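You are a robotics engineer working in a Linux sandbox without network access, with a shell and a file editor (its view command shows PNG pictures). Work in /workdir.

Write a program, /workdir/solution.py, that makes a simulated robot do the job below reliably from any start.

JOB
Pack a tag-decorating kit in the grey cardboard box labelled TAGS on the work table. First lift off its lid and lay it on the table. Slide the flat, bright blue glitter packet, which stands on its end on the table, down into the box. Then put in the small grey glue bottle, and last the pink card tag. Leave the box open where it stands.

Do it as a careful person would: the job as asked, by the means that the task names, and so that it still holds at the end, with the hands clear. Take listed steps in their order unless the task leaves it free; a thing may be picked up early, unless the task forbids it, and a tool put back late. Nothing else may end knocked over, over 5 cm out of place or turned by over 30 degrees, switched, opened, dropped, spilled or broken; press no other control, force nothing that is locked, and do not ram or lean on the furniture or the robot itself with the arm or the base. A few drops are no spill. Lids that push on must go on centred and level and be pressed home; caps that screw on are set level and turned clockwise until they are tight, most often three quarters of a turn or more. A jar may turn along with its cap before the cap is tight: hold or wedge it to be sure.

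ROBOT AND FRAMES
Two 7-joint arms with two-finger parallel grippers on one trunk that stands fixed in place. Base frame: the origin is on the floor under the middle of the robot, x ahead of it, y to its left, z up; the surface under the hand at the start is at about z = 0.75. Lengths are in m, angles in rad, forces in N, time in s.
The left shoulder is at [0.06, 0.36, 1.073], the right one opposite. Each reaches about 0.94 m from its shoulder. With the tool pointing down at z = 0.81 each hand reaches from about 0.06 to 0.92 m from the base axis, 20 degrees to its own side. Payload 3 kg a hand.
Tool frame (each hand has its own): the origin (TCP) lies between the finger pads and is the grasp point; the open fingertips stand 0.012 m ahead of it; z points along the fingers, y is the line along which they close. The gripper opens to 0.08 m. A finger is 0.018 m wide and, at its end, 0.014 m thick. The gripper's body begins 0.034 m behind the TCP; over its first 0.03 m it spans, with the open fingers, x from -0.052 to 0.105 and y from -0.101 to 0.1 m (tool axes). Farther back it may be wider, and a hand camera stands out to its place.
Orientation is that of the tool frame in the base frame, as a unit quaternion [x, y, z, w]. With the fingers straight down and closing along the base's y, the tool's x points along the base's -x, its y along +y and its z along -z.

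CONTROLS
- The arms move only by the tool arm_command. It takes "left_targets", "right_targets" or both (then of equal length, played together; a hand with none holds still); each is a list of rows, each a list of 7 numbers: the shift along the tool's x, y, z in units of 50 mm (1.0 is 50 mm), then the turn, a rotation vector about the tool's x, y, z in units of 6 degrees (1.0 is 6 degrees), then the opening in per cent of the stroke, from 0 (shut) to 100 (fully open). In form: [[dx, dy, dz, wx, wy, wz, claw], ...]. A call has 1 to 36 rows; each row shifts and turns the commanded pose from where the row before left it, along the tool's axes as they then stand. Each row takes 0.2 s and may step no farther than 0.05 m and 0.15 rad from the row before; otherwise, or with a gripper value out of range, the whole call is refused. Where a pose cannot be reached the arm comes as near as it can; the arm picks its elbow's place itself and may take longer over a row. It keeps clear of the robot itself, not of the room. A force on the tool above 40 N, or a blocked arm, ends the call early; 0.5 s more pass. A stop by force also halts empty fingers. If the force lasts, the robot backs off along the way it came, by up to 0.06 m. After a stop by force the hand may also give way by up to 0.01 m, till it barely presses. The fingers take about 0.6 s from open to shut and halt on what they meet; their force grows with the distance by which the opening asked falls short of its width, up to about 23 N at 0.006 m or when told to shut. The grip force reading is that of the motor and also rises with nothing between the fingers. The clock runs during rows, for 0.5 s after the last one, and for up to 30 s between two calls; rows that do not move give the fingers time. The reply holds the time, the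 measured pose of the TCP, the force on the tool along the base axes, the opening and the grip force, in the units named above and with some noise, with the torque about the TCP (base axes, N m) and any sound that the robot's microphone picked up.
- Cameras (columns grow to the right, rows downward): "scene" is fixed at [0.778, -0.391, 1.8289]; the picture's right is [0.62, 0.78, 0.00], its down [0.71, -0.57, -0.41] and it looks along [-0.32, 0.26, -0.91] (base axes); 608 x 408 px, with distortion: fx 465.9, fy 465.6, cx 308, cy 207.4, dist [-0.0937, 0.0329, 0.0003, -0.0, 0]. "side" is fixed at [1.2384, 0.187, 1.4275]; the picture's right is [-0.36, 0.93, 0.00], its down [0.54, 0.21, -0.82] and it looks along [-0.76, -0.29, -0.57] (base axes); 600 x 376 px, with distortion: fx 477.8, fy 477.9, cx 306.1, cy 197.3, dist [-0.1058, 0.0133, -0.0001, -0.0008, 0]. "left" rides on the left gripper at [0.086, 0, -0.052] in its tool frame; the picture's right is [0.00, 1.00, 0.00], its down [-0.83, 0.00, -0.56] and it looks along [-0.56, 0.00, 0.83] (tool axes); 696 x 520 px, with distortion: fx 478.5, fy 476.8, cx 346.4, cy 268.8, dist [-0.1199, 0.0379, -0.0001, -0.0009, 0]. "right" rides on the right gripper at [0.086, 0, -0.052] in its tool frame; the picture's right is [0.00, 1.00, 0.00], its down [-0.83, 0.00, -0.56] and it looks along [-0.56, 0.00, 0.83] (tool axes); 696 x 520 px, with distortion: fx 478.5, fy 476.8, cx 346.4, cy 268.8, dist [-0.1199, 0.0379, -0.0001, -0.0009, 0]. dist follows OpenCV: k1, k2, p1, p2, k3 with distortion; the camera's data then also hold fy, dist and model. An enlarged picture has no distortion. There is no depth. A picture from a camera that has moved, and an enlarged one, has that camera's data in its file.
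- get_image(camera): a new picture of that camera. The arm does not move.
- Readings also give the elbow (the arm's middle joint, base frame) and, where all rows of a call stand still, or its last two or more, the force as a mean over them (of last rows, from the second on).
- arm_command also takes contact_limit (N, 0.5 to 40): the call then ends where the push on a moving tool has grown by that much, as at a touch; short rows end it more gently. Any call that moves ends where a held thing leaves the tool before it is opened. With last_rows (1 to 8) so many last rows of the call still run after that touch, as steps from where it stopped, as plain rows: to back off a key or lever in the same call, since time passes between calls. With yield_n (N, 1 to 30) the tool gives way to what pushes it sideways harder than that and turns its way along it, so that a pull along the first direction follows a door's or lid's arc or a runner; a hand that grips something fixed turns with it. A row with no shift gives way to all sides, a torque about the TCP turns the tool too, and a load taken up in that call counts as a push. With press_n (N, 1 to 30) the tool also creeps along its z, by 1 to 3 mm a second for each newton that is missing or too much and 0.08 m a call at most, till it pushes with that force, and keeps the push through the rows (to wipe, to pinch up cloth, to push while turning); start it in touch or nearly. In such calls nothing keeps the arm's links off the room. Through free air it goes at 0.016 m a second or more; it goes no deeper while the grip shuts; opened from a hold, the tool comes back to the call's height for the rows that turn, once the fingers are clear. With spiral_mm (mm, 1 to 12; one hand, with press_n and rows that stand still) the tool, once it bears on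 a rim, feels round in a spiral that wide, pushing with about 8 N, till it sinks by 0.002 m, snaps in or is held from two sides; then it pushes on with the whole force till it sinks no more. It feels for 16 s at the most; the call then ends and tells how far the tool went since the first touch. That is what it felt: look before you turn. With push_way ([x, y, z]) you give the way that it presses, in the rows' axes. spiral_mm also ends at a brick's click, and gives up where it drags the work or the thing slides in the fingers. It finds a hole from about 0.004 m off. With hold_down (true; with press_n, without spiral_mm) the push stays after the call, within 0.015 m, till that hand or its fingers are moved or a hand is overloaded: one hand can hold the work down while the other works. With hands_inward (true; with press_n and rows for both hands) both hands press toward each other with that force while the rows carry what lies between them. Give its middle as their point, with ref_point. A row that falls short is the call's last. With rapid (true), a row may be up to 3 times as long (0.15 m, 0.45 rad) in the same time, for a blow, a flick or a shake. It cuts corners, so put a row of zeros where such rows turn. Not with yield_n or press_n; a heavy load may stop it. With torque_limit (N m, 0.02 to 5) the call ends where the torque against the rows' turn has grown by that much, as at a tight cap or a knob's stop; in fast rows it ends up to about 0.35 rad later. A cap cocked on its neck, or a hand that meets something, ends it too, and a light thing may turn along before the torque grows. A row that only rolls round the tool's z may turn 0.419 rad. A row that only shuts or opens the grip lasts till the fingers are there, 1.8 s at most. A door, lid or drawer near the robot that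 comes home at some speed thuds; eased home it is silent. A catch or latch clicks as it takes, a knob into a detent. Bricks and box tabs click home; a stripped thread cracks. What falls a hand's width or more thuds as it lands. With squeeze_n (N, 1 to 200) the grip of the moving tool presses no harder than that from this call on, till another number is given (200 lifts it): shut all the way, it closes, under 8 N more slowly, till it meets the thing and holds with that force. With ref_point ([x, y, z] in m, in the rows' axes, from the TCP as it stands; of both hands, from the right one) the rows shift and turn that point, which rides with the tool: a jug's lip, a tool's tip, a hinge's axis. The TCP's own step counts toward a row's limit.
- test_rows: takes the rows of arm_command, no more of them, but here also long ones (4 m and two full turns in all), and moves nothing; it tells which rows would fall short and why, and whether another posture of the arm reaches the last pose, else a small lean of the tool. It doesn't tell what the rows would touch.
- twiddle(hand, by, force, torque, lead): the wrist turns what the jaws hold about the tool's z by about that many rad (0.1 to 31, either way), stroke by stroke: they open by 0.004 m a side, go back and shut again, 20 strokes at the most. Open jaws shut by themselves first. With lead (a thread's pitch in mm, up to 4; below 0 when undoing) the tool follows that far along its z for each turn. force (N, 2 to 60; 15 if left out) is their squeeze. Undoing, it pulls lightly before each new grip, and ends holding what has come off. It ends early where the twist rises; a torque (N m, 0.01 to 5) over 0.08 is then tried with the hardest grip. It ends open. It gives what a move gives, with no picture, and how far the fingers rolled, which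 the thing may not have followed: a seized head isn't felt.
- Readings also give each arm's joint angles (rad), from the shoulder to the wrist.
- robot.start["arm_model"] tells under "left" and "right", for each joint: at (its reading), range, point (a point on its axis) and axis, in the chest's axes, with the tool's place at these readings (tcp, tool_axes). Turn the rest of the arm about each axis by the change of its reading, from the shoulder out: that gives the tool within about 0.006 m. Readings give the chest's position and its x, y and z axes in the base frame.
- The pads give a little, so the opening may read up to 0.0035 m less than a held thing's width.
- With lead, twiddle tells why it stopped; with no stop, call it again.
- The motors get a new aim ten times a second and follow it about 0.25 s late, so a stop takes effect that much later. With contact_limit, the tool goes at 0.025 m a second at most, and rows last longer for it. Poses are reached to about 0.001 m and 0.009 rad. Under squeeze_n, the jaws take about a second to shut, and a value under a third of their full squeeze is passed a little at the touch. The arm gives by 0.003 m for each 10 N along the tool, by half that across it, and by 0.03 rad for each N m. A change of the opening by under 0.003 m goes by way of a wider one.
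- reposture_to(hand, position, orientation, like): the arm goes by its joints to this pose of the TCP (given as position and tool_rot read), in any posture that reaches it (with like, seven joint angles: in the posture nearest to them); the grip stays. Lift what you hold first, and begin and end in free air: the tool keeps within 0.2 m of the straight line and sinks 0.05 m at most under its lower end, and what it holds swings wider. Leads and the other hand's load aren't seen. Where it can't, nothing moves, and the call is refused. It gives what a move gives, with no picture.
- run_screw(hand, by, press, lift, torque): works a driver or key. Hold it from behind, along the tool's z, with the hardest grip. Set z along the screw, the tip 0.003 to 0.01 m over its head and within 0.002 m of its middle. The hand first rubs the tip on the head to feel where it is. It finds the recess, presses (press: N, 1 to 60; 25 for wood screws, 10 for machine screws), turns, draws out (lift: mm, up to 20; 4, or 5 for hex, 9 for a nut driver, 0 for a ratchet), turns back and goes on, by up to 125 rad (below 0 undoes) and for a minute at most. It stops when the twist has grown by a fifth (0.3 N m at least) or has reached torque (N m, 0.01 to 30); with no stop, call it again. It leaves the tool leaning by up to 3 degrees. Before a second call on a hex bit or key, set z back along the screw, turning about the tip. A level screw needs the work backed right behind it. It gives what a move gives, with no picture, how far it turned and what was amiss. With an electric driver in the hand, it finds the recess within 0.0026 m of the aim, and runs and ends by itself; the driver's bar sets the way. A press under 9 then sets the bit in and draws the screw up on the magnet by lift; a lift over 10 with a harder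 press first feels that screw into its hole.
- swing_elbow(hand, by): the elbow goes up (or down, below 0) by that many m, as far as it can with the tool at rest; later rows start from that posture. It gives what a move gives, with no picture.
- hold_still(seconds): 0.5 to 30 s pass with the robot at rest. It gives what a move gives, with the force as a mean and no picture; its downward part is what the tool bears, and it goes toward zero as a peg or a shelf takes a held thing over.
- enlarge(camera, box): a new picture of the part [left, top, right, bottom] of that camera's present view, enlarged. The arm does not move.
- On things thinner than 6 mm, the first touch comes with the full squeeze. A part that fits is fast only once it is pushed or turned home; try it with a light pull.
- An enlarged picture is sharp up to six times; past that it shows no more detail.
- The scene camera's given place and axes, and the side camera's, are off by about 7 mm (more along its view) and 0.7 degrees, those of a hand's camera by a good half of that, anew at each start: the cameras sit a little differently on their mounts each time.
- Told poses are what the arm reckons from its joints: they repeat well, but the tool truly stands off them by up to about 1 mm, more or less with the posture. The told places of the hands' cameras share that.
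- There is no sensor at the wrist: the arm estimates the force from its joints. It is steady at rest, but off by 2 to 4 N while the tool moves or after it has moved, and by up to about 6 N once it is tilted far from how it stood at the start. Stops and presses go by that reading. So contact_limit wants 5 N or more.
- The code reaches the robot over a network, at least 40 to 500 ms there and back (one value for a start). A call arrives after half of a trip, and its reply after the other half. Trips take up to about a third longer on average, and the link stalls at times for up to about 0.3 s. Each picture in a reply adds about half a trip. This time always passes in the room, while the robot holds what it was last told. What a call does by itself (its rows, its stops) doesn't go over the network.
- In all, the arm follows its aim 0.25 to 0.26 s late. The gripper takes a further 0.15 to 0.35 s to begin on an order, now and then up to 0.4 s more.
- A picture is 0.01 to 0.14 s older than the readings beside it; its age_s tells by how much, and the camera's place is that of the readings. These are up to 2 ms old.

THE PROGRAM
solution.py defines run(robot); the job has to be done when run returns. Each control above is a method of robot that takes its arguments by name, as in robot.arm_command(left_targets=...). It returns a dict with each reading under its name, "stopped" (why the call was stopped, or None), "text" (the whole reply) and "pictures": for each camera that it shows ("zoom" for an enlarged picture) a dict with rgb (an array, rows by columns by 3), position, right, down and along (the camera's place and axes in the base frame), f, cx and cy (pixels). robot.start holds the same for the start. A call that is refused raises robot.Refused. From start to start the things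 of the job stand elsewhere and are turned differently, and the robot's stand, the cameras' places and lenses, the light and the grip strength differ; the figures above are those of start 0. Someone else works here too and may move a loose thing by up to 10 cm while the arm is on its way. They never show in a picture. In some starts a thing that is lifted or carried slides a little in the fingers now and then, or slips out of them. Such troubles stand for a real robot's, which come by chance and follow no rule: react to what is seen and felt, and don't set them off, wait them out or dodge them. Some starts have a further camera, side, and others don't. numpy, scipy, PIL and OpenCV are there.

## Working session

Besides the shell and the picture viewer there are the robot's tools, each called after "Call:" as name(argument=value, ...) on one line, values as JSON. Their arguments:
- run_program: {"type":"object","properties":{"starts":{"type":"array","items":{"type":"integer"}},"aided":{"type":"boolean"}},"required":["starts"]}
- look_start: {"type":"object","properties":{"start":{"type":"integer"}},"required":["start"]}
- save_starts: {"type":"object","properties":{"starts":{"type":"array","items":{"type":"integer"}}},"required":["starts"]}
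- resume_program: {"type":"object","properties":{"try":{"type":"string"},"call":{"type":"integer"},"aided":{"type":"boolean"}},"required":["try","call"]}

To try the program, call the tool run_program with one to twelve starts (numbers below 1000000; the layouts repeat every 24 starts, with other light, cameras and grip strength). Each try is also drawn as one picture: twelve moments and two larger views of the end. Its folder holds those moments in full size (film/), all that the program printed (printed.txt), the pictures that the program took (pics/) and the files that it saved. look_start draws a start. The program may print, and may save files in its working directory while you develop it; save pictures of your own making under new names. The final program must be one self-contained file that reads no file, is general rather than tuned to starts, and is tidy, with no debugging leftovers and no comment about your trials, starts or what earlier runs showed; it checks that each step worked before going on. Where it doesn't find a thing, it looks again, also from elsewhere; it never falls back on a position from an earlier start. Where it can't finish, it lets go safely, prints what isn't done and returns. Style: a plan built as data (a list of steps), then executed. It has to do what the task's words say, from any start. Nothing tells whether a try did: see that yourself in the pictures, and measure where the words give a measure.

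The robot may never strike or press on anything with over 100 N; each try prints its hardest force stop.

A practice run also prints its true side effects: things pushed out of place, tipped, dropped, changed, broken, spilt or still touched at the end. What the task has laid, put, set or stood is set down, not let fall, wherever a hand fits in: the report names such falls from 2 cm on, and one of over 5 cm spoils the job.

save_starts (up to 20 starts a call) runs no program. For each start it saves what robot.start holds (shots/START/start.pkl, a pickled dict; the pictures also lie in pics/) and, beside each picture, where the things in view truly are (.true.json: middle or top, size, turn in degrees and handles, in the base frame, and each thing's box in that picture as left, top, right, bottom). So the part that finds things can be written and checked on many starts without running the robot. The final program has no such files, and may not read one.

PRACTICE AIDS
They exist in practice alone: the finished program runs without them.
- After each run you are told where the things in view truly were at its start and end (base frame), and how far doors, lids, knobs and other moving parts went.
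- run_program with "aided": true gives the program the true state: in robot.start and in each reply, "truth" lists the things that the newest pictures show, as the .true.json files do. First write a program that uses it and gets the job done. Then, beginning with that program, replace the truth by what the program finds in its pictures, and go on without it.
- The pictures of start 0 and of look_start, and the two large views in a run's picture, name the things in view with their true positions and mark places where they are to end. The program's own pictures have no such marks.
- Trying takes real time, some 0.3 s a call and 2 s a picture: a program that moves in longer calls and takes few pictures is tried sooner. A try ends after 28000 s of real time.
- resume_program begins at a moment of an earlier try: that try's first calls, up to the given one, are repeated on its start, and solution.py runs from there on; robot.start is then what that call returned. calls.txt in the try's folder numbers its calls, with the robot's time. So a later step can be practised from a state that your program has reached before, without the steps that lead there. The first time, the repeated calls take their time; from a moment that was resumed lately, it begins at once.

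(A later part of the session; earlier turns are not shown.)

```bash
cd /workdir && cat src/b_arms.py src/c_scene.py
```

```text
# ---------------------------------------------------------------- the hands

SIDE = {"left": 1, "right": -1}
OTHER = {"left": "right", "right": "left"}
SHOULDER = {hand: vec(0.06, 0.36 * side, 1.073) for hand, side in SIDE.items()}
WRIST, FINGERTIP = vec(0, 0, -0.207), 0.012
CAMERA_AT, CAMERA_WAY = vec(0.086, 0, -0.052), vec(-0.56, 0, 0.83)
STROKE = 0.08
TRAVEL = TABLE + 0.28  # a held thing passes over the box at this height of the tool
GUARDED = TABLE + 0.17  # below this height a hand comes down ready to stop at a touch

PALM = np.vstack([shell((0.032, 0.101, 0.033), (0, 0, -0.067)), shell((0.01, 0.02, 0.02), (-0.042, 0, -0.054))])
HAND_BODY = np.vstack([PALM, shell((0.02, 0.02, 0.02), CAMERA_AT),
                       shell((0.05, 0.05, 0.03), (0, 0, -0.13), pitch=0.02), lathe((0.09, -0.17), (0.1, -0.22))])


def fingers(opening, margin=0.0):
    """Points on each of the two fingers, in the tool frame."""
    finger = np.array([(x, opening / 2 + y, z)
                       for z in np.linspace(FINGERTIP + margin, -0.036, 7)
                       for x in np.linspace(-1, 1, 3) * (0.0105 + margin)
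                       for y in np.linspace(-margin, np.interp(z, (-0.02, FINGERTIP), (0.027, 0.015)) + margin, 3)])
    return [finger * (1, side, 1) for side in (-1, 1)]


@functools.lru_cache(maxsize=None)
def hand_points(opening):
    return np.vstack([HAND_BODY, *fingers(opening)])


def tool(position, yaw, pitch=0.0, roll=0.0):
    """A tool pose; with all angles zero the fingers point down and the camera is on the robot's side."""
    return frame(position, Rotation.from_euler("ZYX", [yaw, np.pi + pitch, roll]).as_matrix())


def easy_yaw(hand, pose):
    """The yaw at which the last joint of the wrist is in the middle of its range."""
    return bearing(apply(pose, WRIST) - SHOULDER[hand]) - SIDE[hand] * 45 * DEG


def stance(hand, pose):
    """The pose as position, yaw, pitch and roll, with the yaw that the wrist would take."""
    easy = easy_yaw(hand, pose)
    return vec(*place(pose), easy + wrap(bearing(-pose[:3, 0]) - easy),
               np.arcsin(np.clip(pose[2, 0], -1, 1)), np.arctan2(-pose[2, 1], -pose[2, 2]))


def spare_reach(hand, pose):
    arm = SHOULDER[hand] - apply(pose, WRIST)
    along = arm @ pose[:3, 2]
    return 0.719 - np.hypot(along, np.linalg.norm(arm - along * pose[:3, 2]) - 0.088)


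def strain(hand, pose):
    """A cost that grows as the arm is stretched, is folded up or nears the end of its wrist's range."""
    arm = apply(pose, WRIST) - SHOULDER[hand]
    unfolded = np.linalg.norm(arm) - 0.15 * max(pose[:3, 2] @ heading(bearing(arm)), 0)
    twist = abs(stance(hand, pose)[3] - easy_yaw(hand, pose))
    return (tightness(spare_reach(hand, pose), 0.014, 0.07) + tightness(unfolded, 0.24, 0.32)
            + tightness(164 * DEG - twist, 18 * DEG, 90 * DEG))


def overhead(hand, pose):
    """The pose raised to the height of travel, and drawn in if that is out of reach."""
    pose = shifted(pose, UP * max(TRAVEL - pose[2, 3], 0))
    inward = heading(bearing(SHOULDER[hand] - place(pose)))
    for _ in range(30):
        if spare_reach(hand, pose) < 0.01:
            pose = shifted(pose, 0.005 * inward)
    return pose


def parked(hand):
    return tool((0.5, 0.6 * SIDE[hand], TABLE + 0.42), 0)


class Arms:
    """Drives both arms by poses in the base frame."""

    def __init__(self, robot):
        self.robot = robot
        self.reading = robot.start
        self.aim = {hand: self.pose(hand) for hand in HANDS}
        self.claw = {hand: STROKE for hand in HANDS}
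        self.load = {hand: None for hand in HANDS}
        self.stuck = set()

    def pose(self, hand):
        return frame(self.reading[hand + "_position"], Rotation.from_quat(self.reading[hand + "_tool_rot"]).as_matrix())

    def opening(self, hand):
        return self.reading[hand + "_opening"]

    def force(self, hand):
        return np.array(self.reading[hand + "_ft_force"])

    def rows(self, paths, step, turn):
        """Rows that lead each hand through its list of poses, all hands in time with each other."""
        stances = {hand: np.array([stance(hand, pose) for pose in [self.aim[hand], *path]])
                   for hand, path in paths.items()}
        needs = [np.maximum(np.linalg.norm(legs[:, :3], axis=1) / step, abs(legs[:, 3:]).sum(1) / turn)
                 for legs in (np.diff(line, axis=0) for line in stances.values())]
        counts = np.maximum(np.ceil(np.max(needs, axis=0)), 1).astype(int)
        rows = {}
        for hand, line in stances.items():
            poses = [self.aim[hand]] + [tool(s[:3], *s[3:]) for a, b, count in zip(line, line[1:], counts)
                                        for s in np.linspace(a, b, count + 1)[1:]]
            moves = [inverse(a) @ b for a, b in zip(poses, poses[1:])]
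            rows[hand] = [vec(*place(move) / 0.05, *Rotation.from_matrix(move[:3, :3]).as_rotvec() / (6 * DEG),
                              np.clip(100 * self.claw[hand] / STROKE, 0, 100)).tolist() for move in moves]
        return rows

    def can_follow(self, paths):
        rows = self.rows(paths, 0.2, 0.6)
        text = self.robot.test_rows(**{hand + "_targets": rows[hand][:36] for hand in rows})["text"]
        return "fall short" not in text

    def send(self, paths, step=0.04, turn=0.14, braced=False, **options):
        """Run the paths; gives the reason if the robot stopped early. Braced hands stay short of their aim."""
        rows = self.rows({hand: [*path, path[-1]] for hand, path in paths.items()}, step, turn)
        for first in range(0, len(next(iter(rows.values()))), 36):
            targets = {hand + "_targets": rows[hand][first:first + 36] for hand in rows}
            self.reading = self.robot.arm_command(**targets, **options)
            if self.reading["stopped"]:
                break
        for hand, path in paths.items():
            self.aim[hand] = self.reckon_aim(hand, path[-1], braced)
            if "left the tool" in (self.reading["stopped"] or ""):
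                self.load[hand] = None
        return self.reading["stopped"]

    def reckon_aim(self, hand, goal, braced):
        """The pose that the arm is now commanded to, from which the next rows start."""
        pose = self.pose(hand)
        if self.reading["stopped"] or apart(pose, goal) > 0.012:
            return pose
        if braced:
            return goal
        aim = between(goal, pose, 0.25)
        return frame(place(pose), aim[:3, :3]) if apart(pose, goal) > 0.002 else aim

    def move(self, paths, **options):
        """Run the paths through free air."""
        stopped = self.send(paths, **options)
        if stopped:
            raise Trouble(stopped)
        for hand, path in paths.items():
            if apart(self.pose(hand), path[-1]) > 0.012:
                self.stuck.add(hand)
                raise Trouble(f"the {hand} hand fell short of its goal")

    def shift(self, hand, by, **options):
        self.move({hand: [shifted(self.aim[hand], by)]}, **options)

    def feel(self, hand, by, limit=6):
        """Go straight on until something is touched, creeping at the last; gives how much of the way was left."""
        length = np.linalg.norm(by)
        end = place(self.pose(hand)) + by
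        path = [shifted(self.aim[hand], by * (1 - short / length)) for short in np.linspace(min(0.009, length), 0, 7)]
        self.send({hand: path}, step=0.02, braced=True, contact_limit=limit)
        return (end - place(self.pose(hand))) @ by / length

    def ease(self, hand):
        """Take the push off what the hand has come down on."""
        self.move({hand: [shifted(self.aim[hand], UP * (self.pose(hand)[2, 3] + 0.001 - self.aim[hand][2, 3]))]})

    def trim(self, hand, goal, within=0.0007):
        """Bring the measured pose onto a goal that is close by."""
        for _ in range(3):
            if apart(self.pose(hand), goal) > within or angle_between(self.pose(hand), goal) > 10 * within:
                self.move({hand: [goal @ inverse(self.pose(hand)) @ self.aim[hand]]}, step=0.01, turn=0.06)

    def grip(self, hand, opening, **options):
        self.claw[hand] = opening
        self.send({hand: [self.aim[hand]]}, **options)

    def route(self, hand, goal):
        start = self.aim[hand]
        if apart(start, goal) < 0.015 and angle_between(start, goal) < 10 * DEG:
            return [goal]
        return [overhead(hand, start), overhead(hand, goal), goal]

    def park(self, *hands):
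        for hand in hands:
            if apart(self.aim[hand], parked(hand)) > 0.02:
                self.move({hand: self.route(hand, parked(hand))})
                if abs(self.reading[hand + "_joint angles"][0]) > 1.4 and not self.load[hand]:
                    self.unwind(hand)

    def unwind(self, hand):
        """Bring an arm whose joints have wound up back into its first posture, high over the table."""
        self.stuck.discard(hand)
        spot = vec(max(self.aim[hand][0, 3], 0.45), self.aim[hand][1, 3], TABLE + 0.42)
        goal = overhead(hand, tool(spot, 0))
        with contextlib.suppress(self.robot.Refused):
            self.reading = self.robot.reposture_to(
                hand=hand, position=place(goal).tolist(), like=list(self.robot.start[hand + "_joint angles"]),
                orientation=Rotation.from_matrix(goal[:3, :3]).as_quat().tolist())
            self.aim[hand] = self.pose(hand)

    def travel(self, hand, goal, alone=True):
        """Go up, across and down to the goal, with the other hand out of the way."""
        if alone:
            self.park(OTHER[hand])
        path = self.route(hand, goal)
        pace = dict(step=0.03, turn=0.1) if self.load[hand] else {}
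        depth = GUARDED - goal[2, 3]
        if depth > 0 and len(path) > 1:
            self.move({hand: path[:-1] + [shifted(goal, UP * depth)]}, **pace)
            self.move({hand: [goal]}, contact_limit=12)
        else:
            self.move({hand: path}, **pace)


# ---------------------------------------------------------------- the table and what stands on it

CROWDED = 4.0


class Table:
    """The table's near edge, and how much bare wood there is around each place."""
    CELL = 0.0025
    GRID = np.stack(np.broadcast_arrays(np.arange(0.2, 1.0, CELL)[:, None], np.arange(-0.9, 0.7, CELL), TABLE), -1)

    def __init__(self, views, bodies):
        tints = dict.fromkeys((shape.colour for shape in THINGS), 0)
        framed, shown, wooden, papered, hue = np.zeros((5, *self.GRID.shape[:2]))
        for view in views:
            pixels = view.project(self.GRID)
            clear = sample(view.without(bodies).open, pixels) > 0.99
            red, blue, light = (sample(image.astype(np.float32), pixels) for image in view.hues())
            wood = clear & (COLOURS["wood"](red, blue, light) > 0.4)
            around = gaussian_filter(light * wood, 16) / (gaussian_filter(1.0 * wood, 16) + 1e-6)
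            wood &= light < around + 0.2  # things of paler wood stand out from the table around them
            framed += sample(view.open, pixels) > 0.99
            shown += clear
            wooden += wood
            papered += clear & ~wood & (COLOURS["paper"](red, blue, light) > 0.5)
            hue += wood * off_wood(red, blue)
            for name in tints:
                tints[name] += clear * COLOURS[name](red, blue, light)
        self.tinted = {name: np.uint8(tint >= np.minimum(0.5 * shown, 1.1)) for name, tint in tints.items()}
        self.edge, self.inward = self.find_edge(hue, wooden)
        self.to_clutter = self.distances((framed == 0) | (wooden < 0.5 * shown))
        self.to_objects = self.distances((framed == 0) | (wooden + papered < 0.5 * shown))

    def distances(self, covered):
        patches = cv2.morphologyEx(np.uint8(covered & (self.inside(self.GRID) > 0.01)), cv2.MORPH_OPEN, np.ones((4, 4)))
        return distance_transform_edt(patches == 0) * self.CELL

    def lookup(self, image, points, stride=1):
        cells = (np.asarray(points)[..., :2] - self.GRID[0, 0, :2]) / (self.CELL * stride)
        return map_coordinates(image, np.moveaxis(cells, -1, 0), order=1, mode="nearest")

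    def find_edge(self, hue, weight):
        """The line across which the mean hue steps from the floor's wood to the table's."""
        depths, across = np.arange(0.22, 0.62, 0.001), np.arange(-0.5, 0.5, 0.005)
        lines = []
        for slant in np.arange(-8, 8.1, 0.25) * DEG:
            points = depths[:, None, None] * heading(slant) + across[:, None] * heading(slant + np.pi / 2)
            counts = self.lookup(weight, points).sum(1)
            profile = uniform_filter1d(self.lookup(hue, points).sum(1) / (counts + 20), 9)
            rise = (profile[10:] - profile[:-10]) * (np.minimum(counts[10:], counts[:-10]) > 60)
            lines.append((rise.max(), depths[rise.argmax() + 5], slant))
        rise, edge, slant = max(lines)
        if rise < 0.02:
            raise Trouble("the table's edge is not seen")
        return edge, slant

    def spot(self, inside, across):
        return (self.edge + inside) * heading(self.inward) + across * heading(self.inward + np.pi / 2) + TABLE * UP

    def inside(self, points):
        return np.asarray(points) @ heading(self.inward) - self.edge

    def bears(self, spot):
        return self.inside(spot) > -0.02 and self.GRID[0, 0, 1] < spot[1] < self.GRID[0, -1, 1]

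    def room(self, points):
        return self.lookup(self.to_clutter, points)

    def crowding(self, points):
        """A cost for a hand that comes low over clutter of unknown height, which is anything but flat paper."""
        near = ramp(self.lookup(self.to_objects, points), 0.04, 0.012)
        return CROWDED * np.max(near * ramp(points[:, 2] - TABLE, 0.11, 0.07))

    def is_fixture(self, shape, pose):
        """Whether this has lain among the clutter from the first and only looks like the thing."""
        axis = apply(pose, np.linspace(-UP, UP, 11) * shape.half)
        return np.sum((self.room(axis) == 0) & (self.lookup(self.tinted[shape.colour], axis) > 0)) > 1


SWEEPS = (  # pairs of tool poses, left and right, from which the whole table is seen
    [(tool((0.47, left, 1.22), 0, 12 * DEG), tool((0.47, right, 1.22), 0, 12 * DEG))
     for left, right in ((0.1, -0.52), (0.42, -0.2))],
    [(tool((0.58, left, 1.15), -80 * DEG, 20 * DEG), tool((0.58, right, 1.15), 80 * DEG, 20 * DEG))
     for left, right in ((0.0, -0.55), (0.25, -0.3), (0.5, -0.05))],
)
STRAIGHT_DOWN = 34 * DEG  # the tool's pitch at which its camera looks so
CALIBRATION = ((-85, 0.3, 10), (0, 0.36, 20), (85, 0.3, 10))  # turn, distance and pitch of each look


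class Scene:
    """Finds the things with the hands' cameras and remembers where they are."""

    def __init__(self, robot, arms):
        self.robot, self.arms = robot, arms
        self.cameras = {hand: Camera() for hand in HANDS}
        self.poses = {}
        self.views = []  # kept until the table is mapped from them
        self.table = None

    def snap(self, hand):
        view = View(self.robot.get_image(camera=hand)["pictures"][hand], self.cameras[hand])
        margin = 0.002 if self.cameras[hand].mount.any() else 0.005
        view = view.without(apply(self.arms.pose(hand), finger) for finger in fingers(self.arms.opening(hand), margin))
        if self.table is None:
            self.views = self.views[-19:] + [view]
        return view

    def obstacles(self, *besides):
        return [(shape, pose) for shape, pose in self.poses.items() if shape not in besides]

    def gap(self, points, *besides):
        """The least distance from the points to the known things other than those named."""
        return min([shape.distance(pose, points).min() for shape, pose in self.obstacles(*besides)], default=1.0)

    def unblocked(self, view, shape, pose):
        """The view with the things masked that stand in front of this one."""
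        def distance(other):
            return np.linalg.norm((place(other) - place(view.eye))[:2])
        flat = pose[2, 3] < TABLE + 0.02
        return view.without(other.corners(at) for other, at in self.obstacles(shape) if at[2, 3] > TABLE + 0.02
                            and (flat or distance(at) < distance(pose)) and pose[2, 3] < BOX_RIM - 0.03)

    def sightings(self, view, shape):
        """Where a view shows the thing, the best first. What has slipped may lie or lean on the lid or the box."""
        def over_lid(sighting):
            return LID.distance(self.poses[LID], vec(*place(sighting.pose)[:2], TABLE)) < 0.008

        def to_props(points):
            return self.gap(np.atleast_2d(points), *THINGS)
        found = search(view, shape, TABLE)
        if LID in self.poses and shape in THINGS:
            raised = search(view, shape, TABLE + 2 * LID.half[2])
            found = [*itertools.filterfalse(over_lid, found), *filter(over_lid, raised)]
            for level in (TABLE, BOX_RIM - 0.02) if shape.leans and all(s.match < 0.8 for s in found) else ():
                for sighting in search(view, shape, level, ANY_TURN, lambda spot: to_props(spot) < 0.08):
                    body = apply(sighting.pose, shell(shape.half))
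                    if sighting.good and to_props(body) < 0.008 and body[:, 2].min() > TABLE - 0.008:
                        found.append(sighting)
        return sorted(found, key=lambda sighting: -sighting.merit)

    def follow(self, views, shape, guess=None):
        """Update a thing's pose from views of the place where it was; tells whether it was seen."""
        guess = self.poses[shape] if guess is None else guess
        views = [self.unblocked(view, shape, guess) for view in views]
        best = fit(views, shape, guess)
        if best.match < 0.8 or best.seen < 0.35 or shape.askew(guess):
            found = [fit(views, shape, s.pose) for view in views for s in self.sightings(view, shape)[:3]
                     if apart(s.pose, guess) < 0.15 and self.plausible(shape, s.pose)]
            better = [s for s in found if s.seen > 0.6 and s.merit > best.merit + 0.05]
            best = max(better, key=lambda sighting: sighting.merit, default=best)
        if best.good:
            self.poses[shape] = shape.alike(best.pose, guess)
        return best.good

    def look(self, hand, spot, turn=0.0, distance=0.28, pitch=20 * DEG):
        """Take a picture of a spot, from as near to the wished direction as the arm allows."""
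        for back, share in itertools.product((0, 0.1, 0.2), np.linspace(1, 0, 11)):
            pose = tool((0, 0, 0), bearing(spot - SHOULDER[hand]) + turn * share,
                        pitch * share - (1 - share) * (10 * DEG + back))
            pose = shifted(pose, spot - apply(pose, CAMERA_AT + (distance + back) * CAMERA_WAY))
            if strain(hand, pose) < 1.2 and pose[2, 3] > GUARDED:
                self.arms.travel(hand, pose)
                return self.snap(hand)
        raise Trouble("a place is too far away to look at")

    def nearer_hand(self, spot):
        hand = "left" if spot[1] > 0.05 else "right"
        return OTHER[hand] if self.arms.load[hand] else hand

    def inspect(self, shape, guess):
        """Look at a thing from close by, and from a second side if it is not seen or lies askew."""
        spot = place(guess)
        hand = self.nearer_hand(spot)
        views = [self.look(hand, spot)]
        if not self.follow(views, shape, guess):
            views = []
        elif not shape.askew(guess := self.poses[shape]):
            return True
        return self.follow([*views, self.look(hand, spot, -80 * DEG * SIDE[hand])], shape, guess)

    def sweep(self, stations):
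        views = []
        for goals in stations:
            self.arms.move({hand: [overhead(hand, self.arms.aim[hand]), goal] for hand, goal in zip(HANDS, goals)})
            views += [self.snap(hand) for hand in HANDS]
        return views

    def plausible(self, shape, pose):
        """Whether a sighting is within reach on the table, and neither in the box nor part of the clutter."""
        spot = place(pose)
        if shape is not BOX and BOX in self.poses:
            outside = BOX.distance(self.poses[BOX], np.vstack([spot + 0.03 * UP, shape.corners(pose)]))
            if outside[0] == 0 or outside[1:].max() < 0.004:
                return False
        if self.table is not None and (not self.table.bears(spot) or self.table.is_fixture(shape, pose)):
            return False
        return min(np.linalg.norm(spot - at) for at in SHOULDER.values()) < 0.88

    def guesses(self, views, shape):
        """Different places where the thing may be, the likeliest first."""
        found = [s for view in views for s in self.sightings(view, shape) if s.match > 0.5 and s.seen > 0.3]
        poses = []
        for sighting in sorted(found, key=lambda s: -s.merit - 0.1 * (s.pose[2, 2] > 0.999)):
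            if all(apart(sighting.pose, pose) > 0.05 for pose in poses) and self.plausible(shape, sighting.pose):
                poses.append(sighting.pose)
        return poses[:3]

    def outlooks(self):
        """Fresh views to search in, set by set: of the whole table, then from straight over each side of the box."""
        yield from map(self.sweep, SWEEPS)
        for side in turns(4, 2 * np.pi) if BOX in self.poses else ():
            spot = apply(self.poses[BOX], side[:3, 0] * (BOX.half + 0.02))
            with contextlib.suppress(Trouble):
                yield [self.look(self.nearer_hand(spot), spot, 0, 0.32, STRAIGHT_DOWN)]

    def finds(self, shape, views=()):
        """Look for a thing: where it was, where these views suggest, or else anywhere on the table."""
        if shape in self.poses and self.inspect(shape, self.poses[shape]):
            return True
        self.poses.pop(shape, None)
        return any(self.inspect(shape, guess) for outlook in itertools.chain([views], self.outlooks())
                   for guess in self.guesses(outlook, shape))

    def locate(self, shape, views=()):
        if not self.finds(shape, views):
            raise Trouble(f"the {shape.name} is not found")

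    def recall(self, shape):
        """A thing's pose as last seen; it is looked for if it was lost from view."""
        if shape not in self.poses:
            self.locate(shape)
        return self.poses[shape]

    def calibrate(self, hand, shape, guess):
        """Learn how the camera sits on the hand by looking at one thing from three sides; tells whether that worked."""
        camera = self.cameras[hand]
        views = [self.unblocked(self.look(hand, place(guess), turn * DEG, distance, pitch * DEG), shape, guess)
                 for turn, distance, pitch in CALIBRATION]
        sighting = fit(views, shape, guess, camera=camera, reaches=(16, 20, 12, 8, 5, 3, 3))
        agreed = sighting.match > 0.8 and sighting.seen > 0.6 and np.all(abs(camera.mount) < 4 * MOUNT_ERROR)
        if agreed:
            self.poses[shape] = sighting.pose
        else:
            camera.mount = np.zeros(6)
        return agreed
```

```bash
cd /workdir && sed -n 1,500p src/d_steps.py
```

```text
class Job:
    """Everything that the steps share."""

    def __init__(self, robot):
        self.arms = Arms(robot)
        self.scene = Scene(robot, self.arms)
        self.packed = {}  # each thing's place in the box's frame, once it is on its way there
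        self.released = set()  # the things that were let go in the box


def attempt(job, action):
    """Run an action; gives its result, or None if it met trouble of any kind."""
    try:
        return action(job)
    except Exception as trouble:
        print(f"{type(trouble).__name__}: {trouble}")
        return None


def cheapest(options, complaint, accept=lambda choice: True, tries=12):
    """The accepted choice of least cost among (cost, choice) pairs."""
    for cost, choice in sorted(options, key=lambda option: option[0])[:tries]:
        if np.isfinite(cost) and accept(choice):
            return choice
    raise Trouble(complaint)


# ---------------------------------------------------------------- looking over the table

def survey(job):
    scene, views = job.scene, []
    for stations in SWEEPS:
        views += scene.sweep(stations)
        for camera in scene.cameras.values():
            learn_cast(camera, [view for view in views if view.camera is camera])
        marks = [(shape, guess) for shape in (SHUT_BOX, TAG) for guess in scene.guesses(views, shape)]
        scene.poses = dict(reversed(marks))
        for hand, camera in scene.cameras.items():
            for shape, guess in sorted(marks, key=lambda mark: (mark[1] is not scene.poses[mark[0]],
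                                                                abs(mark[1][1, 3] - SHOULDER[hand][1]))):
                if camera.mount.any() or scene.calibrate(hand, shape, guess):
                    break
        if all(camera.mount.any() for camera in scene.cameras.values()):
            break
    else:
        raise Trouble("neither the box nor the tag is seen well")
    for shape in THINGS:
        scene.locate(shape, views)
    scene.table = Table(scene.views, [apply(pose, cuboid(shape.half + 0.008)) for shape, pose in scene.obstacles()])
    scene.views.clear()


def surveyed(job):
    return job.scene.table is not None and all(shape in job.scene.poses for shape in THINGS)


# ---------------------------------------------------------------- the lid
# It is wider than a gripper opens, so it is clamped between the fingertips of both hands. A hold is
# [x, y, z of the lid's middle, bearing of the left hand, half span, left tilt, right tilt].

LID_OPENING = 0.044
LID_CONTACT = vec(-0.009, 0, FINGERTIP)
LID_PRELOAD = 0.003
LID_BEARINGS = (30 * DEG, 150 * DEG)
LID_TILTS = vec(18, 25, 32, 40, 48, 56) * DEG
LID_CARRY = TABLE + 0.22


def holding(hold, hand):
    outward = hold[3] + (np.pi if hand == "right" else 0)
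    pose = tool((0, 0, 0), outward + np.pi, -hold[5 + HANDS.index(hand)])
    return shifted(pose, hold[:3] + hold[4] * heading(outward) - apply(pose, LID_CONTACT))


def changed(hold, wider=0.0, higher=0.0):
    return hold + vec(0, 0, higher, 0, wider, 0, 0)


def hold_paths(*holds):
    return {hand: [holding(hold, hand) for hold in holds] for hand in HANDS}


def lid_pose(hold):
    return frame(hold[:3], UP * (hold[3] + (0 if hold[4] > LID.half[:2].mean() else np.pi / 2)))


def lid_hold_at(box, quarter, tilts):
    """The hold across the lid's length or, a quarter turn on, across its width."""
    axis = (bearing(box[:3, 0]) + quarter * np.pi / 2) % np.pi
    return vec(*apply(box, LID_SEAT), axis, LID.half[quarter], *tilts)


def lid_pickups(scene):
    """Ways to take hold of the lid, with their costs."""
    box, points = scene.poses[SHUT_BOX], hand_points(LID_OPENING)

    def cost(hand, quarter, tilt):
        hold = lid_hold_at(box, quarter, (tilt, tilt))
        poses = [holding(changed(hold, wider, higher), hand) for wider, higher in ((0, 0), (0.02, 0), (0, 0.08))]
        gap = min(scene.gap(apply(pose, points), SHUT_BOX) for pose in poses)
        return max(strain(hand, pose) for pose in poses) + tightness(gap, 0.006, 0.02) + tilt

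    for quarter, tilts in itertools.product((0, 1), itertools.product(LID_TILTS, repeat=2)):
        hold = lid_hold_at(box, quarter, tilts)
        if LID_BEARINGS[0] <= hold[3] <= LID_BEARINGS[1]:
            yield sum(cost(hand, quarter, tilt) for hand, tilt in zip(HANDS, tilts)) + 0.5 * quarter, hold


def lid_place_cost(scene, hold, pickup):
    """How poor a place for the lid is: it wants bare wood, room for both hands and a free way for the tag."""
    table, pose = scene.table, lid_pose(hold)
    rim = apply(pose, LID_RIM)
    cost = (tightness(table.inside(rim).min(), 0.012, 0.04) + tightness(table.room(rim).min(), 0.006, 0.02)
            + tightness(scene.gap(rim), 0.015, 0.06) + 0.5 * abs(hold[3] - pickup[3]))
    if not np.isfinite(cost) or scene.gap(hold[None, :3]) < LID.half[1]:
        return np.inf
    for hand in HANDS:
        grip = holding(changed(hold, 0.008), hand)
        points = apply(grip, LID_HAND)
        cost += strain(hand, grip) + tightness(scene.gap(points, TAG), 0.016, 0.04) + 2 * table.crowding(points)
    tag = place(scene.poses[TAG])
    ways = (np.linspace(tag, table.spot(STAGING, across), 20) for across in (0.05, 0.1, 0.15, 0.2, 0.25))
    return cost + 3 * min(ramp(min(LID.distance(pose, way).min(), scene.gap(way[-1:], TAG, BOTTLE, PACKET)), 0.08, 0.02)
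                          for way in ways)


LID_RIM = shell((*LID.half[:2], 0), (0, 0, -0.008), pitch=0.012)
LID_HAND = hand_points(LID_OPENING)


def lid_places(scene, pickup):
    for inside, across, axis in itertools.product(np.arange(0.06, 0.4, 0.02), np.arange(-0.36, 0.37, 0.02),
                                                  np.linspace(*LID_BEARINGS, 9)):
        middle = scene.table.spot(inside, across) + UP * LID.half[2]
        hold = vec(*middle, axis, pickup[4], LID_TILTS[0], LID_TILTS[0])
        yield lid_place_cost(scene, hold, pickup), hold


def carry(start, end):
    """Holds in short steps from one to the other, at the height of carrying."""
    start, end = (changed(hold, higher=LID_CARRY - hold[2]) for hold in (start, end))
    count = max(np.linalg.norm((end - start)[:3]) / 0.015, abs(end - start)[3:].max() / 0.04)
    return np.linspace(start, end, int(count) + 2)


def lid_place(job, pickup, lead_in):
    """The best place for the lid that both arms can carry it to."""
    def reachable(hold):
        way = carry(pickup, hold)
        return (all(np.isfinite(strain(hand, holding(step, hand))) for step in way for hand in HANDS)
                and job.arms.can_follow(hold_paths(*lead_in, *way[np.linspace(0, len(way) - 1, 5).astype(int)], hold)))
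    return cheapest(lid_places(job.scene, pickup), "there is no room for the lid", reachable, tries=40)


def straddle_lid(job):
    """Bring the hands to either side of the lid; gives the hold and the place for the lid."""
    arms, scene = job.arms, job.scene
    for _ in range(3):
        arms.park(*HANDS)
        arms.claw.update(dict.fromkeys(HANDS, LID_OPENING))
        hold = cheapest(lid_pickups(scene), "the lid is out of reach",
                        lambda hold: arms.can_follow(hold_paths(changed(hold, 0.06, 0.14), hold)), tries=30)
        above = changed(hold, 0.06, 0.14)
        goal = lid_place(job, hold, [above, hold])
        arms.move({hand: [overhead(hand, holding(above, hand))] for hand in HANDS})
        for higher, guard in ((0.05, {}), (0, dict(contact_limit=12))):
            arms.move(hold_paths(changed(hold, 0.02, higher)), **guard)
            if not scene.follow([scene.snap(hand) for hand in HANDS], SHUT_BOX):
                raise Trouble("the box is no longer where it was")
            before, hold = hold, lid_hold_at(scene.poses[SHUT_BOX], int(hold[4] < LID.half[0]), hold[5:])
            if np.linalg.norm((hold - before)[:3]) > 0.01 or abs(hold[3] - before[3]) > 5 * DEG:
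                break
        else:
            return hold, goal
    raise Trouble("the box keeps moving")


def clamp_lid(arms, hold):
    """Close both hands on the lid until they are felt to press; gives the preload."""
    def squeeze():
        return (arms.force("left") - arms.force("right")) @ heading(hold[3]) / 2
    arms.move(hold_paths(changed(hold, 0.008)), step=0.01)
    arms.move(hold_paths(changed(hold, 0.004)), step=0.002)
    loose = squeeze()
    for preload in LID_PRELOAD + vec(0, 0.001, 0.002):
        arms.move(hold_paths(changed(hold, -preload)), step=0.002, braced=True)
        if squeeze() - loose > 6:
            return preload
    raise Trouble("the lid is not felt between the hands")


def place_is_free(job, hold, goal):
    """From over the lid's place, look whether anything has been put there meanwhile."""
    scene = job.scene
    lid = apply(lid_pose(hold), cuboid(LID.half + 0.003))
    views = [scene.snap(hand).without([lid]) for hand in HANDS]
    for shape in (BOX, PACKET, BOTTLE, TAG):
        if apart(scene.poses[shape], lid_pose(goal)) < 0.35:
            scene.follow(views, shape)
    return np.isfinite(lid_place_cost(scene, goal, hold))


def lay_lid(job):
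    """Lift the lid off and lay it on the table, or back on the box if no place stays free."""
    arms, scene = job.arms, job.scene
    if BOX in scene.poses:
        raise Trouble("the lid is off the box but is not seen on the table")
    scene.recall(SHUT_BOX)
    pickup, goal = straddle_lid(job)
    preload = clamp_lid(arms, pickup)

    def bring(*holds, step=0.02):
        arms.move(hold_paths(*(changed(hold, -preload) for hold in holds)), step=step, braced=True)
        return holds[-1]
    hold = bring(changed(pickup, higher=0.03), step=0.005)
    scene.poses[BOX] = scene.poses.pop(SHUT_BOX)
    for changes_left in (2, 1, 0):
        hold = bring(*carry(hold, goal))
        if place_is_free(job, hold, goal):
            scene.poses[LID] = lid_pose(goal)
            break
        goal = attempt(job, lambda job: lid_place(job, hold, [])) if changes_left else None
        if goal is None:
            goal = pickup
            bring(*carry(hold, goal))
            break
    bring(changed(goal, higher=0.025))
    bring(goal, step=0.004)
    arms.move(hold_paths(changed(goal, 0.012, 0.002)), step=0.004)
    clear = TRAVEL + 0.01 - goal[2]
    arms.move(hold_paths(changed(goal, 0.012, 0.05), changed(goal, 0.02, clear - 0.08), changed(goal, 0.06, clear)),
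              step=0.03)


def lid_lies(job):
    scene = job.scene
    if LID in scene.poses and scene.inspect(LID, scene.poses[LID]):
        return True
    scene.poses.pop(LID, None)
    if BOX in scene.poses:
        box = scene.poses.pop(BOX)
        view = scene.look(scene.nearer_hand(place(box)), place(box))
        shut = fit([view], SHUT_BOX, box).merit > fit([view], BOX, box).merit
        scene.poses[SHUT_BOX if shut else BOX] = box
    if SHUT_BOX in scene.poses:
        scene.locate(SHUT_BOX)
        return False
    scene.locate(LID)
    return True


# ---------------------------------------------------------------- putting things into the box
# The packet stands across the box toward one end; the bottle and the tag share the other end.

RETREAT = 0.07
PLACES = {  # along the box, across it and the turn in degrees; where a thing catches, its next place is tried
    PACKET: [(-0.021, across, 90) for across in (0, 0.002, -0.002, 0.004, -0.004)],
    BOTTLE: [(0.033, 0.018, 90), (0.033, -0.018, 90), (0.04, 0, 90), (-0.033, 0.018, 90), (-0.04, -0.018, 90)],
    TAG: [(0.036, -0.005, 0), (0.036, -0.009, 0), (-0.047, 0, 90), (0.044, 0, 90), (0.024, 0, 90), (-0.036, 0, 0)],
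}


@dataclass(eq=False)
class Load:
    """A thing in a hand: its pose in the tool frame and its width between the fingers."""
    shape: Shape
    pose: np.ndarray
    width: float


def slots(job, shape, choice):
    """How the thing may stand at one of its places, in the box's frame, given what is in there already."""
    along, across, turn = PLACES[shape][choice]
    others = {other: slot for other, slot in job.packed.items() if other is not shape}
    ends = [-np.sign(others[PACKET][0, 3])] if PACKET in others else (-1, 1)
    sides = [np.copysign(1, others[BOTTLE][1, 3])] if BOTTLE in others else (1,) if choice else (-1, 1)
    height = BOX_FLOOR + shape.half[2] - TABLE - BOX.half[2]
    return [frame((along * end, across * side, height), UP * (turn + half) * DEG) @ frame(turn=(0, flip, 0))
            for end, side, half, flip in itertools.product(ends, sides, (0, 180), (0, np.pi))]


def stowings(job, hand, load, choice=0):
    """Tool poses that stand the held thing in the box, with their costs."""
    box = job.scene.poses[BOX]
    for slot in slots(job, load.shape, choice):
        pose = box @ slot @ inverse(load.pose)
        if abs(load.pose[1, 1]) > 0.9 and pose[2, 2] < -np.cos((25 if load.shape is TAG else 10) * DEG):
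            cost = max(strain(hand, pose), strain(hand, shifted(pose, UP * 0.15)))
            change = stance(hand, pose) - stance(hand, job.arms.aim[hand])
            yield cost + 0.1 * abs(change[3]) + 2 * min(np.hypot(*change[:2]), 0.05), (slot, pose)


def stowing_cost(job, hand, load, choice=0):
    return min((cost for cost, _ in stowings(job, hand, load, choice)), default=np.inf)


SAGGED = vec(1e-4, 1e-4, 0.004, 0.001, 0.001, 0.003)
SWIVELLED = vec(0.006, 0.001, 0.004, 0.01, 0.15, 0.02)


def see_load(job, hand, view):
    """Measure how the thing sits in the fingers; tells whether it was seen. It may have sagged or swivelled."""
    load, grip = job.arms.load[hand], job.arms.pose(hand)
    best = fit([view], load.shape, grip @ load.pose, SAGGED)
    for turn, slip in itertools.product(vec(0, -8, 8, -20, 20, -35, 35) * DEG, (0, 0.008)):
        if best.match > 0.85:
            break
        sighting = fit([view], load.shape, grip @ frame((0, 0, slip), (0, turn, 0)) @ load.pose, SWIVELLED, grip)
        best = sighting if sighting.match > best.match + 0.15 and sighting.good else best
    if best.good:
        load.pose = inverse(grip) @ best.pose
    return best.good


def line_up(job, hand, choice):
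    """Hold the thing just over its place in the box, going by a look at both; gives the final tool pose."""
    arms, scene = job.arms, job.scene
    load = arms.load[hand]
    for looks in range(6):
        slot, pose = cheapest(stowings(job, hand, load, choice), f"the {load.shape.name} cannot go in as it is held")
        job.packed[load.shape] = slot
        above = shifted(pose, UP * (BOX_RIM - BOX_FLOOR + 0.015))
        if looks and apart(arms.pose(hand), above) < 0.003 and angle_between(arms.pose(hand), above) < 2 * DEG:
            arms.trim(hand, above)
            return pose
        arms.travel(hand, above)
        view = scene.snap(hand)
        if load.shape is not TAG:
            see_load(job, hand, view)
        held = apply(arms.pose(hand) @ load.pose, cuboid(load.shape.half + 0.002))
        if not scene.follow([view.without([held])], BOX):
            scene.locate(BOX)
    raise Trouble(f"the {load.shape.name} does not line up with the box")


def stow(job, hand):
    """Lower the held thing into the box until it stands or the hand meets the rim, and let go."""
    arms = job.arms
    load, stops = arms.load[hand], []
    for choice in range(len(PLACES[load.shape])):
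        if choice and not np.isfinite(stowing_cost(job, hand, load, choice)):
            continue
        if load.shape is TAG:
            show_tag(job, hand)
        pose = line_up(job, hand, choice)
        over_rim = apply(pose, PALM[abs(PALM[:, 1]) < BOX.half[0] + 0.02])[:, 2].min() - BOX_RIM
        way = arms.pose(hand)[2, 3] - pose[2, 3] + min(over_rim, 0)
        left = arms.feel(hand, -UP * (way + 0.003))
        if not arms.load[hand]:
            raise Trouble(f"the {load.shape.name} slipped out of the fingers")
        sunk = load.shape.corners(arms.pose(hand) @ load.pose)[:, 2].max() < BOX_RIM - 0.004
        on_another = left < 0.045 and any(abs(left - stop) < 0.004 for stop in stops)
        if left < 0.012 or sunk or on_another:
            break
        stops.append(left)
        arms.shift(hand, UP * (way + 0.003 - left), step=0.01)
    else:
        raise Trouble(f"the {load.shape.name} catches on the way in")
    arms.ease(hand)
    job.released.add(load.shape)
    let_go(job, hand, load.width + 0.005)


def let_go(job, hand, opening):
    arms = job.arms
    arms.load[hand] = None
    arms.grip(hand, min(opening, STROKE))
    arms.shift(hand, -RETREAT * arms.aim[hand][:3, 2], step=0.01)


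def in_box(job, shape):
    """Look down into the box for the thing. One that was not let go there is first looked for on the table."""
    scene = job.scene
    if shape not in job.released and scene.finds(shape):
        return False
    for turn, aside in ((0, 0), (80, 0.025), (-80, -0.025)):
        box = scene.recall(BOX)
        slot = job.packed.get(shape, np.eye(4))
        spot = apply(box, (slot[0, 3], aside, BOX.half[2]))
        view = scene.look(scene.nearer_hand(spot), spot, turn * DEG, 0.22, STRAIGHT_DOWN)
        if not scene.follow([view], BOX):
            scene.locate(BOX)
            continue
        mouth = view.cover(apply(scene.poses[BOX], cuboid(vec(*BOX.half[:2] - 2 * BOX_WALL, 0), (0, 0, BOX.half[2]))))
        if shown_inside(view, shape, mouth):
            return True
    job.released.discard(shape)
    return False


def shown_inside(view, shape, mouth):
    colour = view.colour("pale" if shape is BOTTLE else shape.colour)
    patch = cv2.morphologyEx(np.uint8((colour > 0.5) & mouth), cv2.MORPH_OPEN, np.ones((3, 3)))
    return patch.sum() > {PACKET: 3000, BOTTLE: 250, TAG: 300}[shape]


# ---------------------------------------------------------------- the packet and the bottle
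# Each hold is a cost, the grasp's height on the thing's axis, its depth under the side that the hand leans to
# (None: on the axis), and the hand's pitch to the axis. Slanted holds stand a fallen thing up; the
# last ones only lay it where that can be done.

HOLDS = {
    PACKET: [(0, 0.0495, None, 0), (0.3, 0.0545, None, 0), (0.6, 0.0545, 0.02, 0), (0.6, 0.0545, 0.051, 0)]
            + [(1 + (abs(pitch) > 50), 0.038, 0.016, pitch) for pitch in (-65, -45, -25, 25, 45, 65)]
            + [(4, height, 0.012, pitch) for height in (0, 0.035) for pitch in (-90, 90)],
    BOTTLE: [(0, 0.0445, None, 0), (1, 0.038, None, 25), (1, 0.038, None, -25), (1, 0.038, None, 45),
             (1, 0.037, 0.01, -45), (1.3, 0.037, 0.01, -55), (2, 0.002, 0.009, 68)]
            + [(4, height, 0.01, pitch) for height in (-0.033, -0.008, 0.035) for pitch in (-110, -90, -70, 90)]
            + [(4, -0.03, 0.009, pitch) for pitch in (-135, 135)],
}
TIPS = {  # how each thing may be set down, in degrees about its x and y axes
    PACKET: [(0, 0), (180, 0), (90, 0), (-90, 0), (0, 90), (0, -90)],
    BOTTLE: [(0, 0), (0, 90), (0, -90)],
    TAG: [(50, 0), (-50, 0), (130, 0), (-130, 0)],
}
HOVER = 0.042


@dataclass(eq=False)
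class Grasp:
    hand: str
    pose: np.ndarray
    opening: float
    load: Load

    @property
    def hover(self):
        return self.pose @ frame((0, 0, -HOVER))


def grips(shape, pose):
    """Tool poses that grasp the thing with the jaws closing level, as (cost, pose, load)."""
    spins = turns(24, 2 * np.pi) if shape is BOTTLE else turns(4, 2 * np.pi) + turns(4, 2 * np.pi, (np.pi, 0, 0))
    for spin, (cost, height, depth, pitch) in itertools.product(spins, HOLDS[shape]):
        side = shape.half[0] if shape is BOTTLE else abs(spin[:3, 0]) @ shape.half
        offset = 0 if depth is None else np.copysign(1, pitch) * (side - depth)
        grip = pose @ spin @ tool((offset, 0, height), 0, pitch * DEG)
        if abs(grip[2, 1]) < 0.1 and grip[2, 2] < -0.4 and abs(offset) < side:
            if shape is BOTTLE:
                yield cost, grip, Load(shape, inverse(grip) @ pose @ spin, 0.016 if height > 0.025 else 0.028)
            else:
                yield cost, grip, Load(shape, inverse(grip) @ pose, 2 * abs(spin[:3, 1]) @ shape.half)


def grasps(job, shape):
    """Grasps with their costs; one that cannot put the thing straight into the box costs more."""
    scene = job.scene
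    pose = scene.poses[shape]
    level = shape.corners(pose)[:, 2].min()
    underfoot = (TAG, LID) if level > TABLE + LID.half[2] else (TAG,)
    for cost, grip, load in grips(shape, pose):
        cost += tightness(shape.distance(pose, apply(grip, HAND_BODY)).min(), 0.003, 0.006)
        for hand in HANDS:
            effort = cost + max(strain(hand, grip), strain(hand, grip @ frame((0, 0, -HOVER))))
            if not np.isfinite(effort):
                continue
            effort += min(stowing_cost(job, hand, load), 4) + 0.1 * angle_between(grip, job.arms.aim[hand])
            for penalty, slack in ((0, 0.03), (0.3, 0.014)):
                grasp = Grasp(hand, grip, min(load.width + slack, STROKE), load)
                points = np.vstack([apply(at, hand_points(grasp.opening)) for at in (grip, grasp.hover)])
                room = (tightness(scene.gap(points, shape, *underfoot), 0.003, 0.015)
                        + tightness(points[:, 2].min() - level, 0.0005, 0.003) + 0.3 * scene.table.crowding(points))
                yield effort + penalty + room, grasp


def shoves(job, shape):
    """Pushes with shut fingers that bring the thing into the open, as (cost, (hand, first pose, shift))."""
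    scene, table = job.scene, job.scene.table
    pose, points = scene.poses[shape], hand_points(0.0)
    body = apply(pose, shell(shape.half))
    ways = bearing(scene.poses[BOX][:3, 0]) + np.arange(0, 360, 15) * DEG
    contacts, core = [vec(*place(pose)[:2], body[:, 2].max() - 0.006)], body
    if shape.askew(pose):
        contacts = apply(pose, vec(0, -0.025, 0.025, -0.045, 0.045)[:, None] * UP) + 0.006 * UP
        core = apply(pose, 0.8 * shell(shape.half))
    for way, length in itertools.product(ways, (0.06, 0.1, 0.14)):
        shift = length * heading(way)
        track = np.vstack([core + share * shift for share in np.linspace(0.1, 1, 6)])
        cost = (tightness(table.inside(body + shift).min(), 0.03, 0.1) + 4 * length
                + 6 * ramp(scene.gap(body + shift, shape, TAG, LID), 0.12, 0) + table.crowding(body + shift))
        if scene.gap(track, shape, TAG) < min(scene.gap(core, shape, TAG) - 0.002, 0.005) or not np.isfinite(cost):
            continue
        for contact, quarter, pitch in itertools.product(contacts, range(4), vec(0, 25, 45, 60, -22, -45) * DEG):
            tip = contact - (((contact - body) @ heading(way)).max() + 0.02) * heading(way)
            yaw = way + quarter * np.pi / 2
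            start = tool(tip + 0.01 * (quarter % 2) * np.sin(pitch) * heading(yaw), yaw, pitch)
            path = [shifted(start, by) for by in (0.08 * UP, *np.linspace(0 * shift, shift, 5), shift + 0.08 * UP)]
            if apply(start, points)[:, 2].min() < TABLE + 0.004 or min(strain(hand, start) for hand in HANDS) > 3:
                continue
            swept = np.vstack([apply(at, points) for at in path])
            room = (tightness(scene.gap(swept, shape, TAG), 0.004, 0.02) + table.crowding(swept) + abs(pitch)
                    + tightness(shape.distance(pose, apply(start, HAND_BODY)).min(), 0.008, 0.012))
            for hand in HANDS if np.isfinite(room) else ():
                yield cost + room + max(strain(hand, at) for at in path), (hand, start, shift)


def shove(job, shape):
    """Push a fallen thing away from what hems it in."""
```

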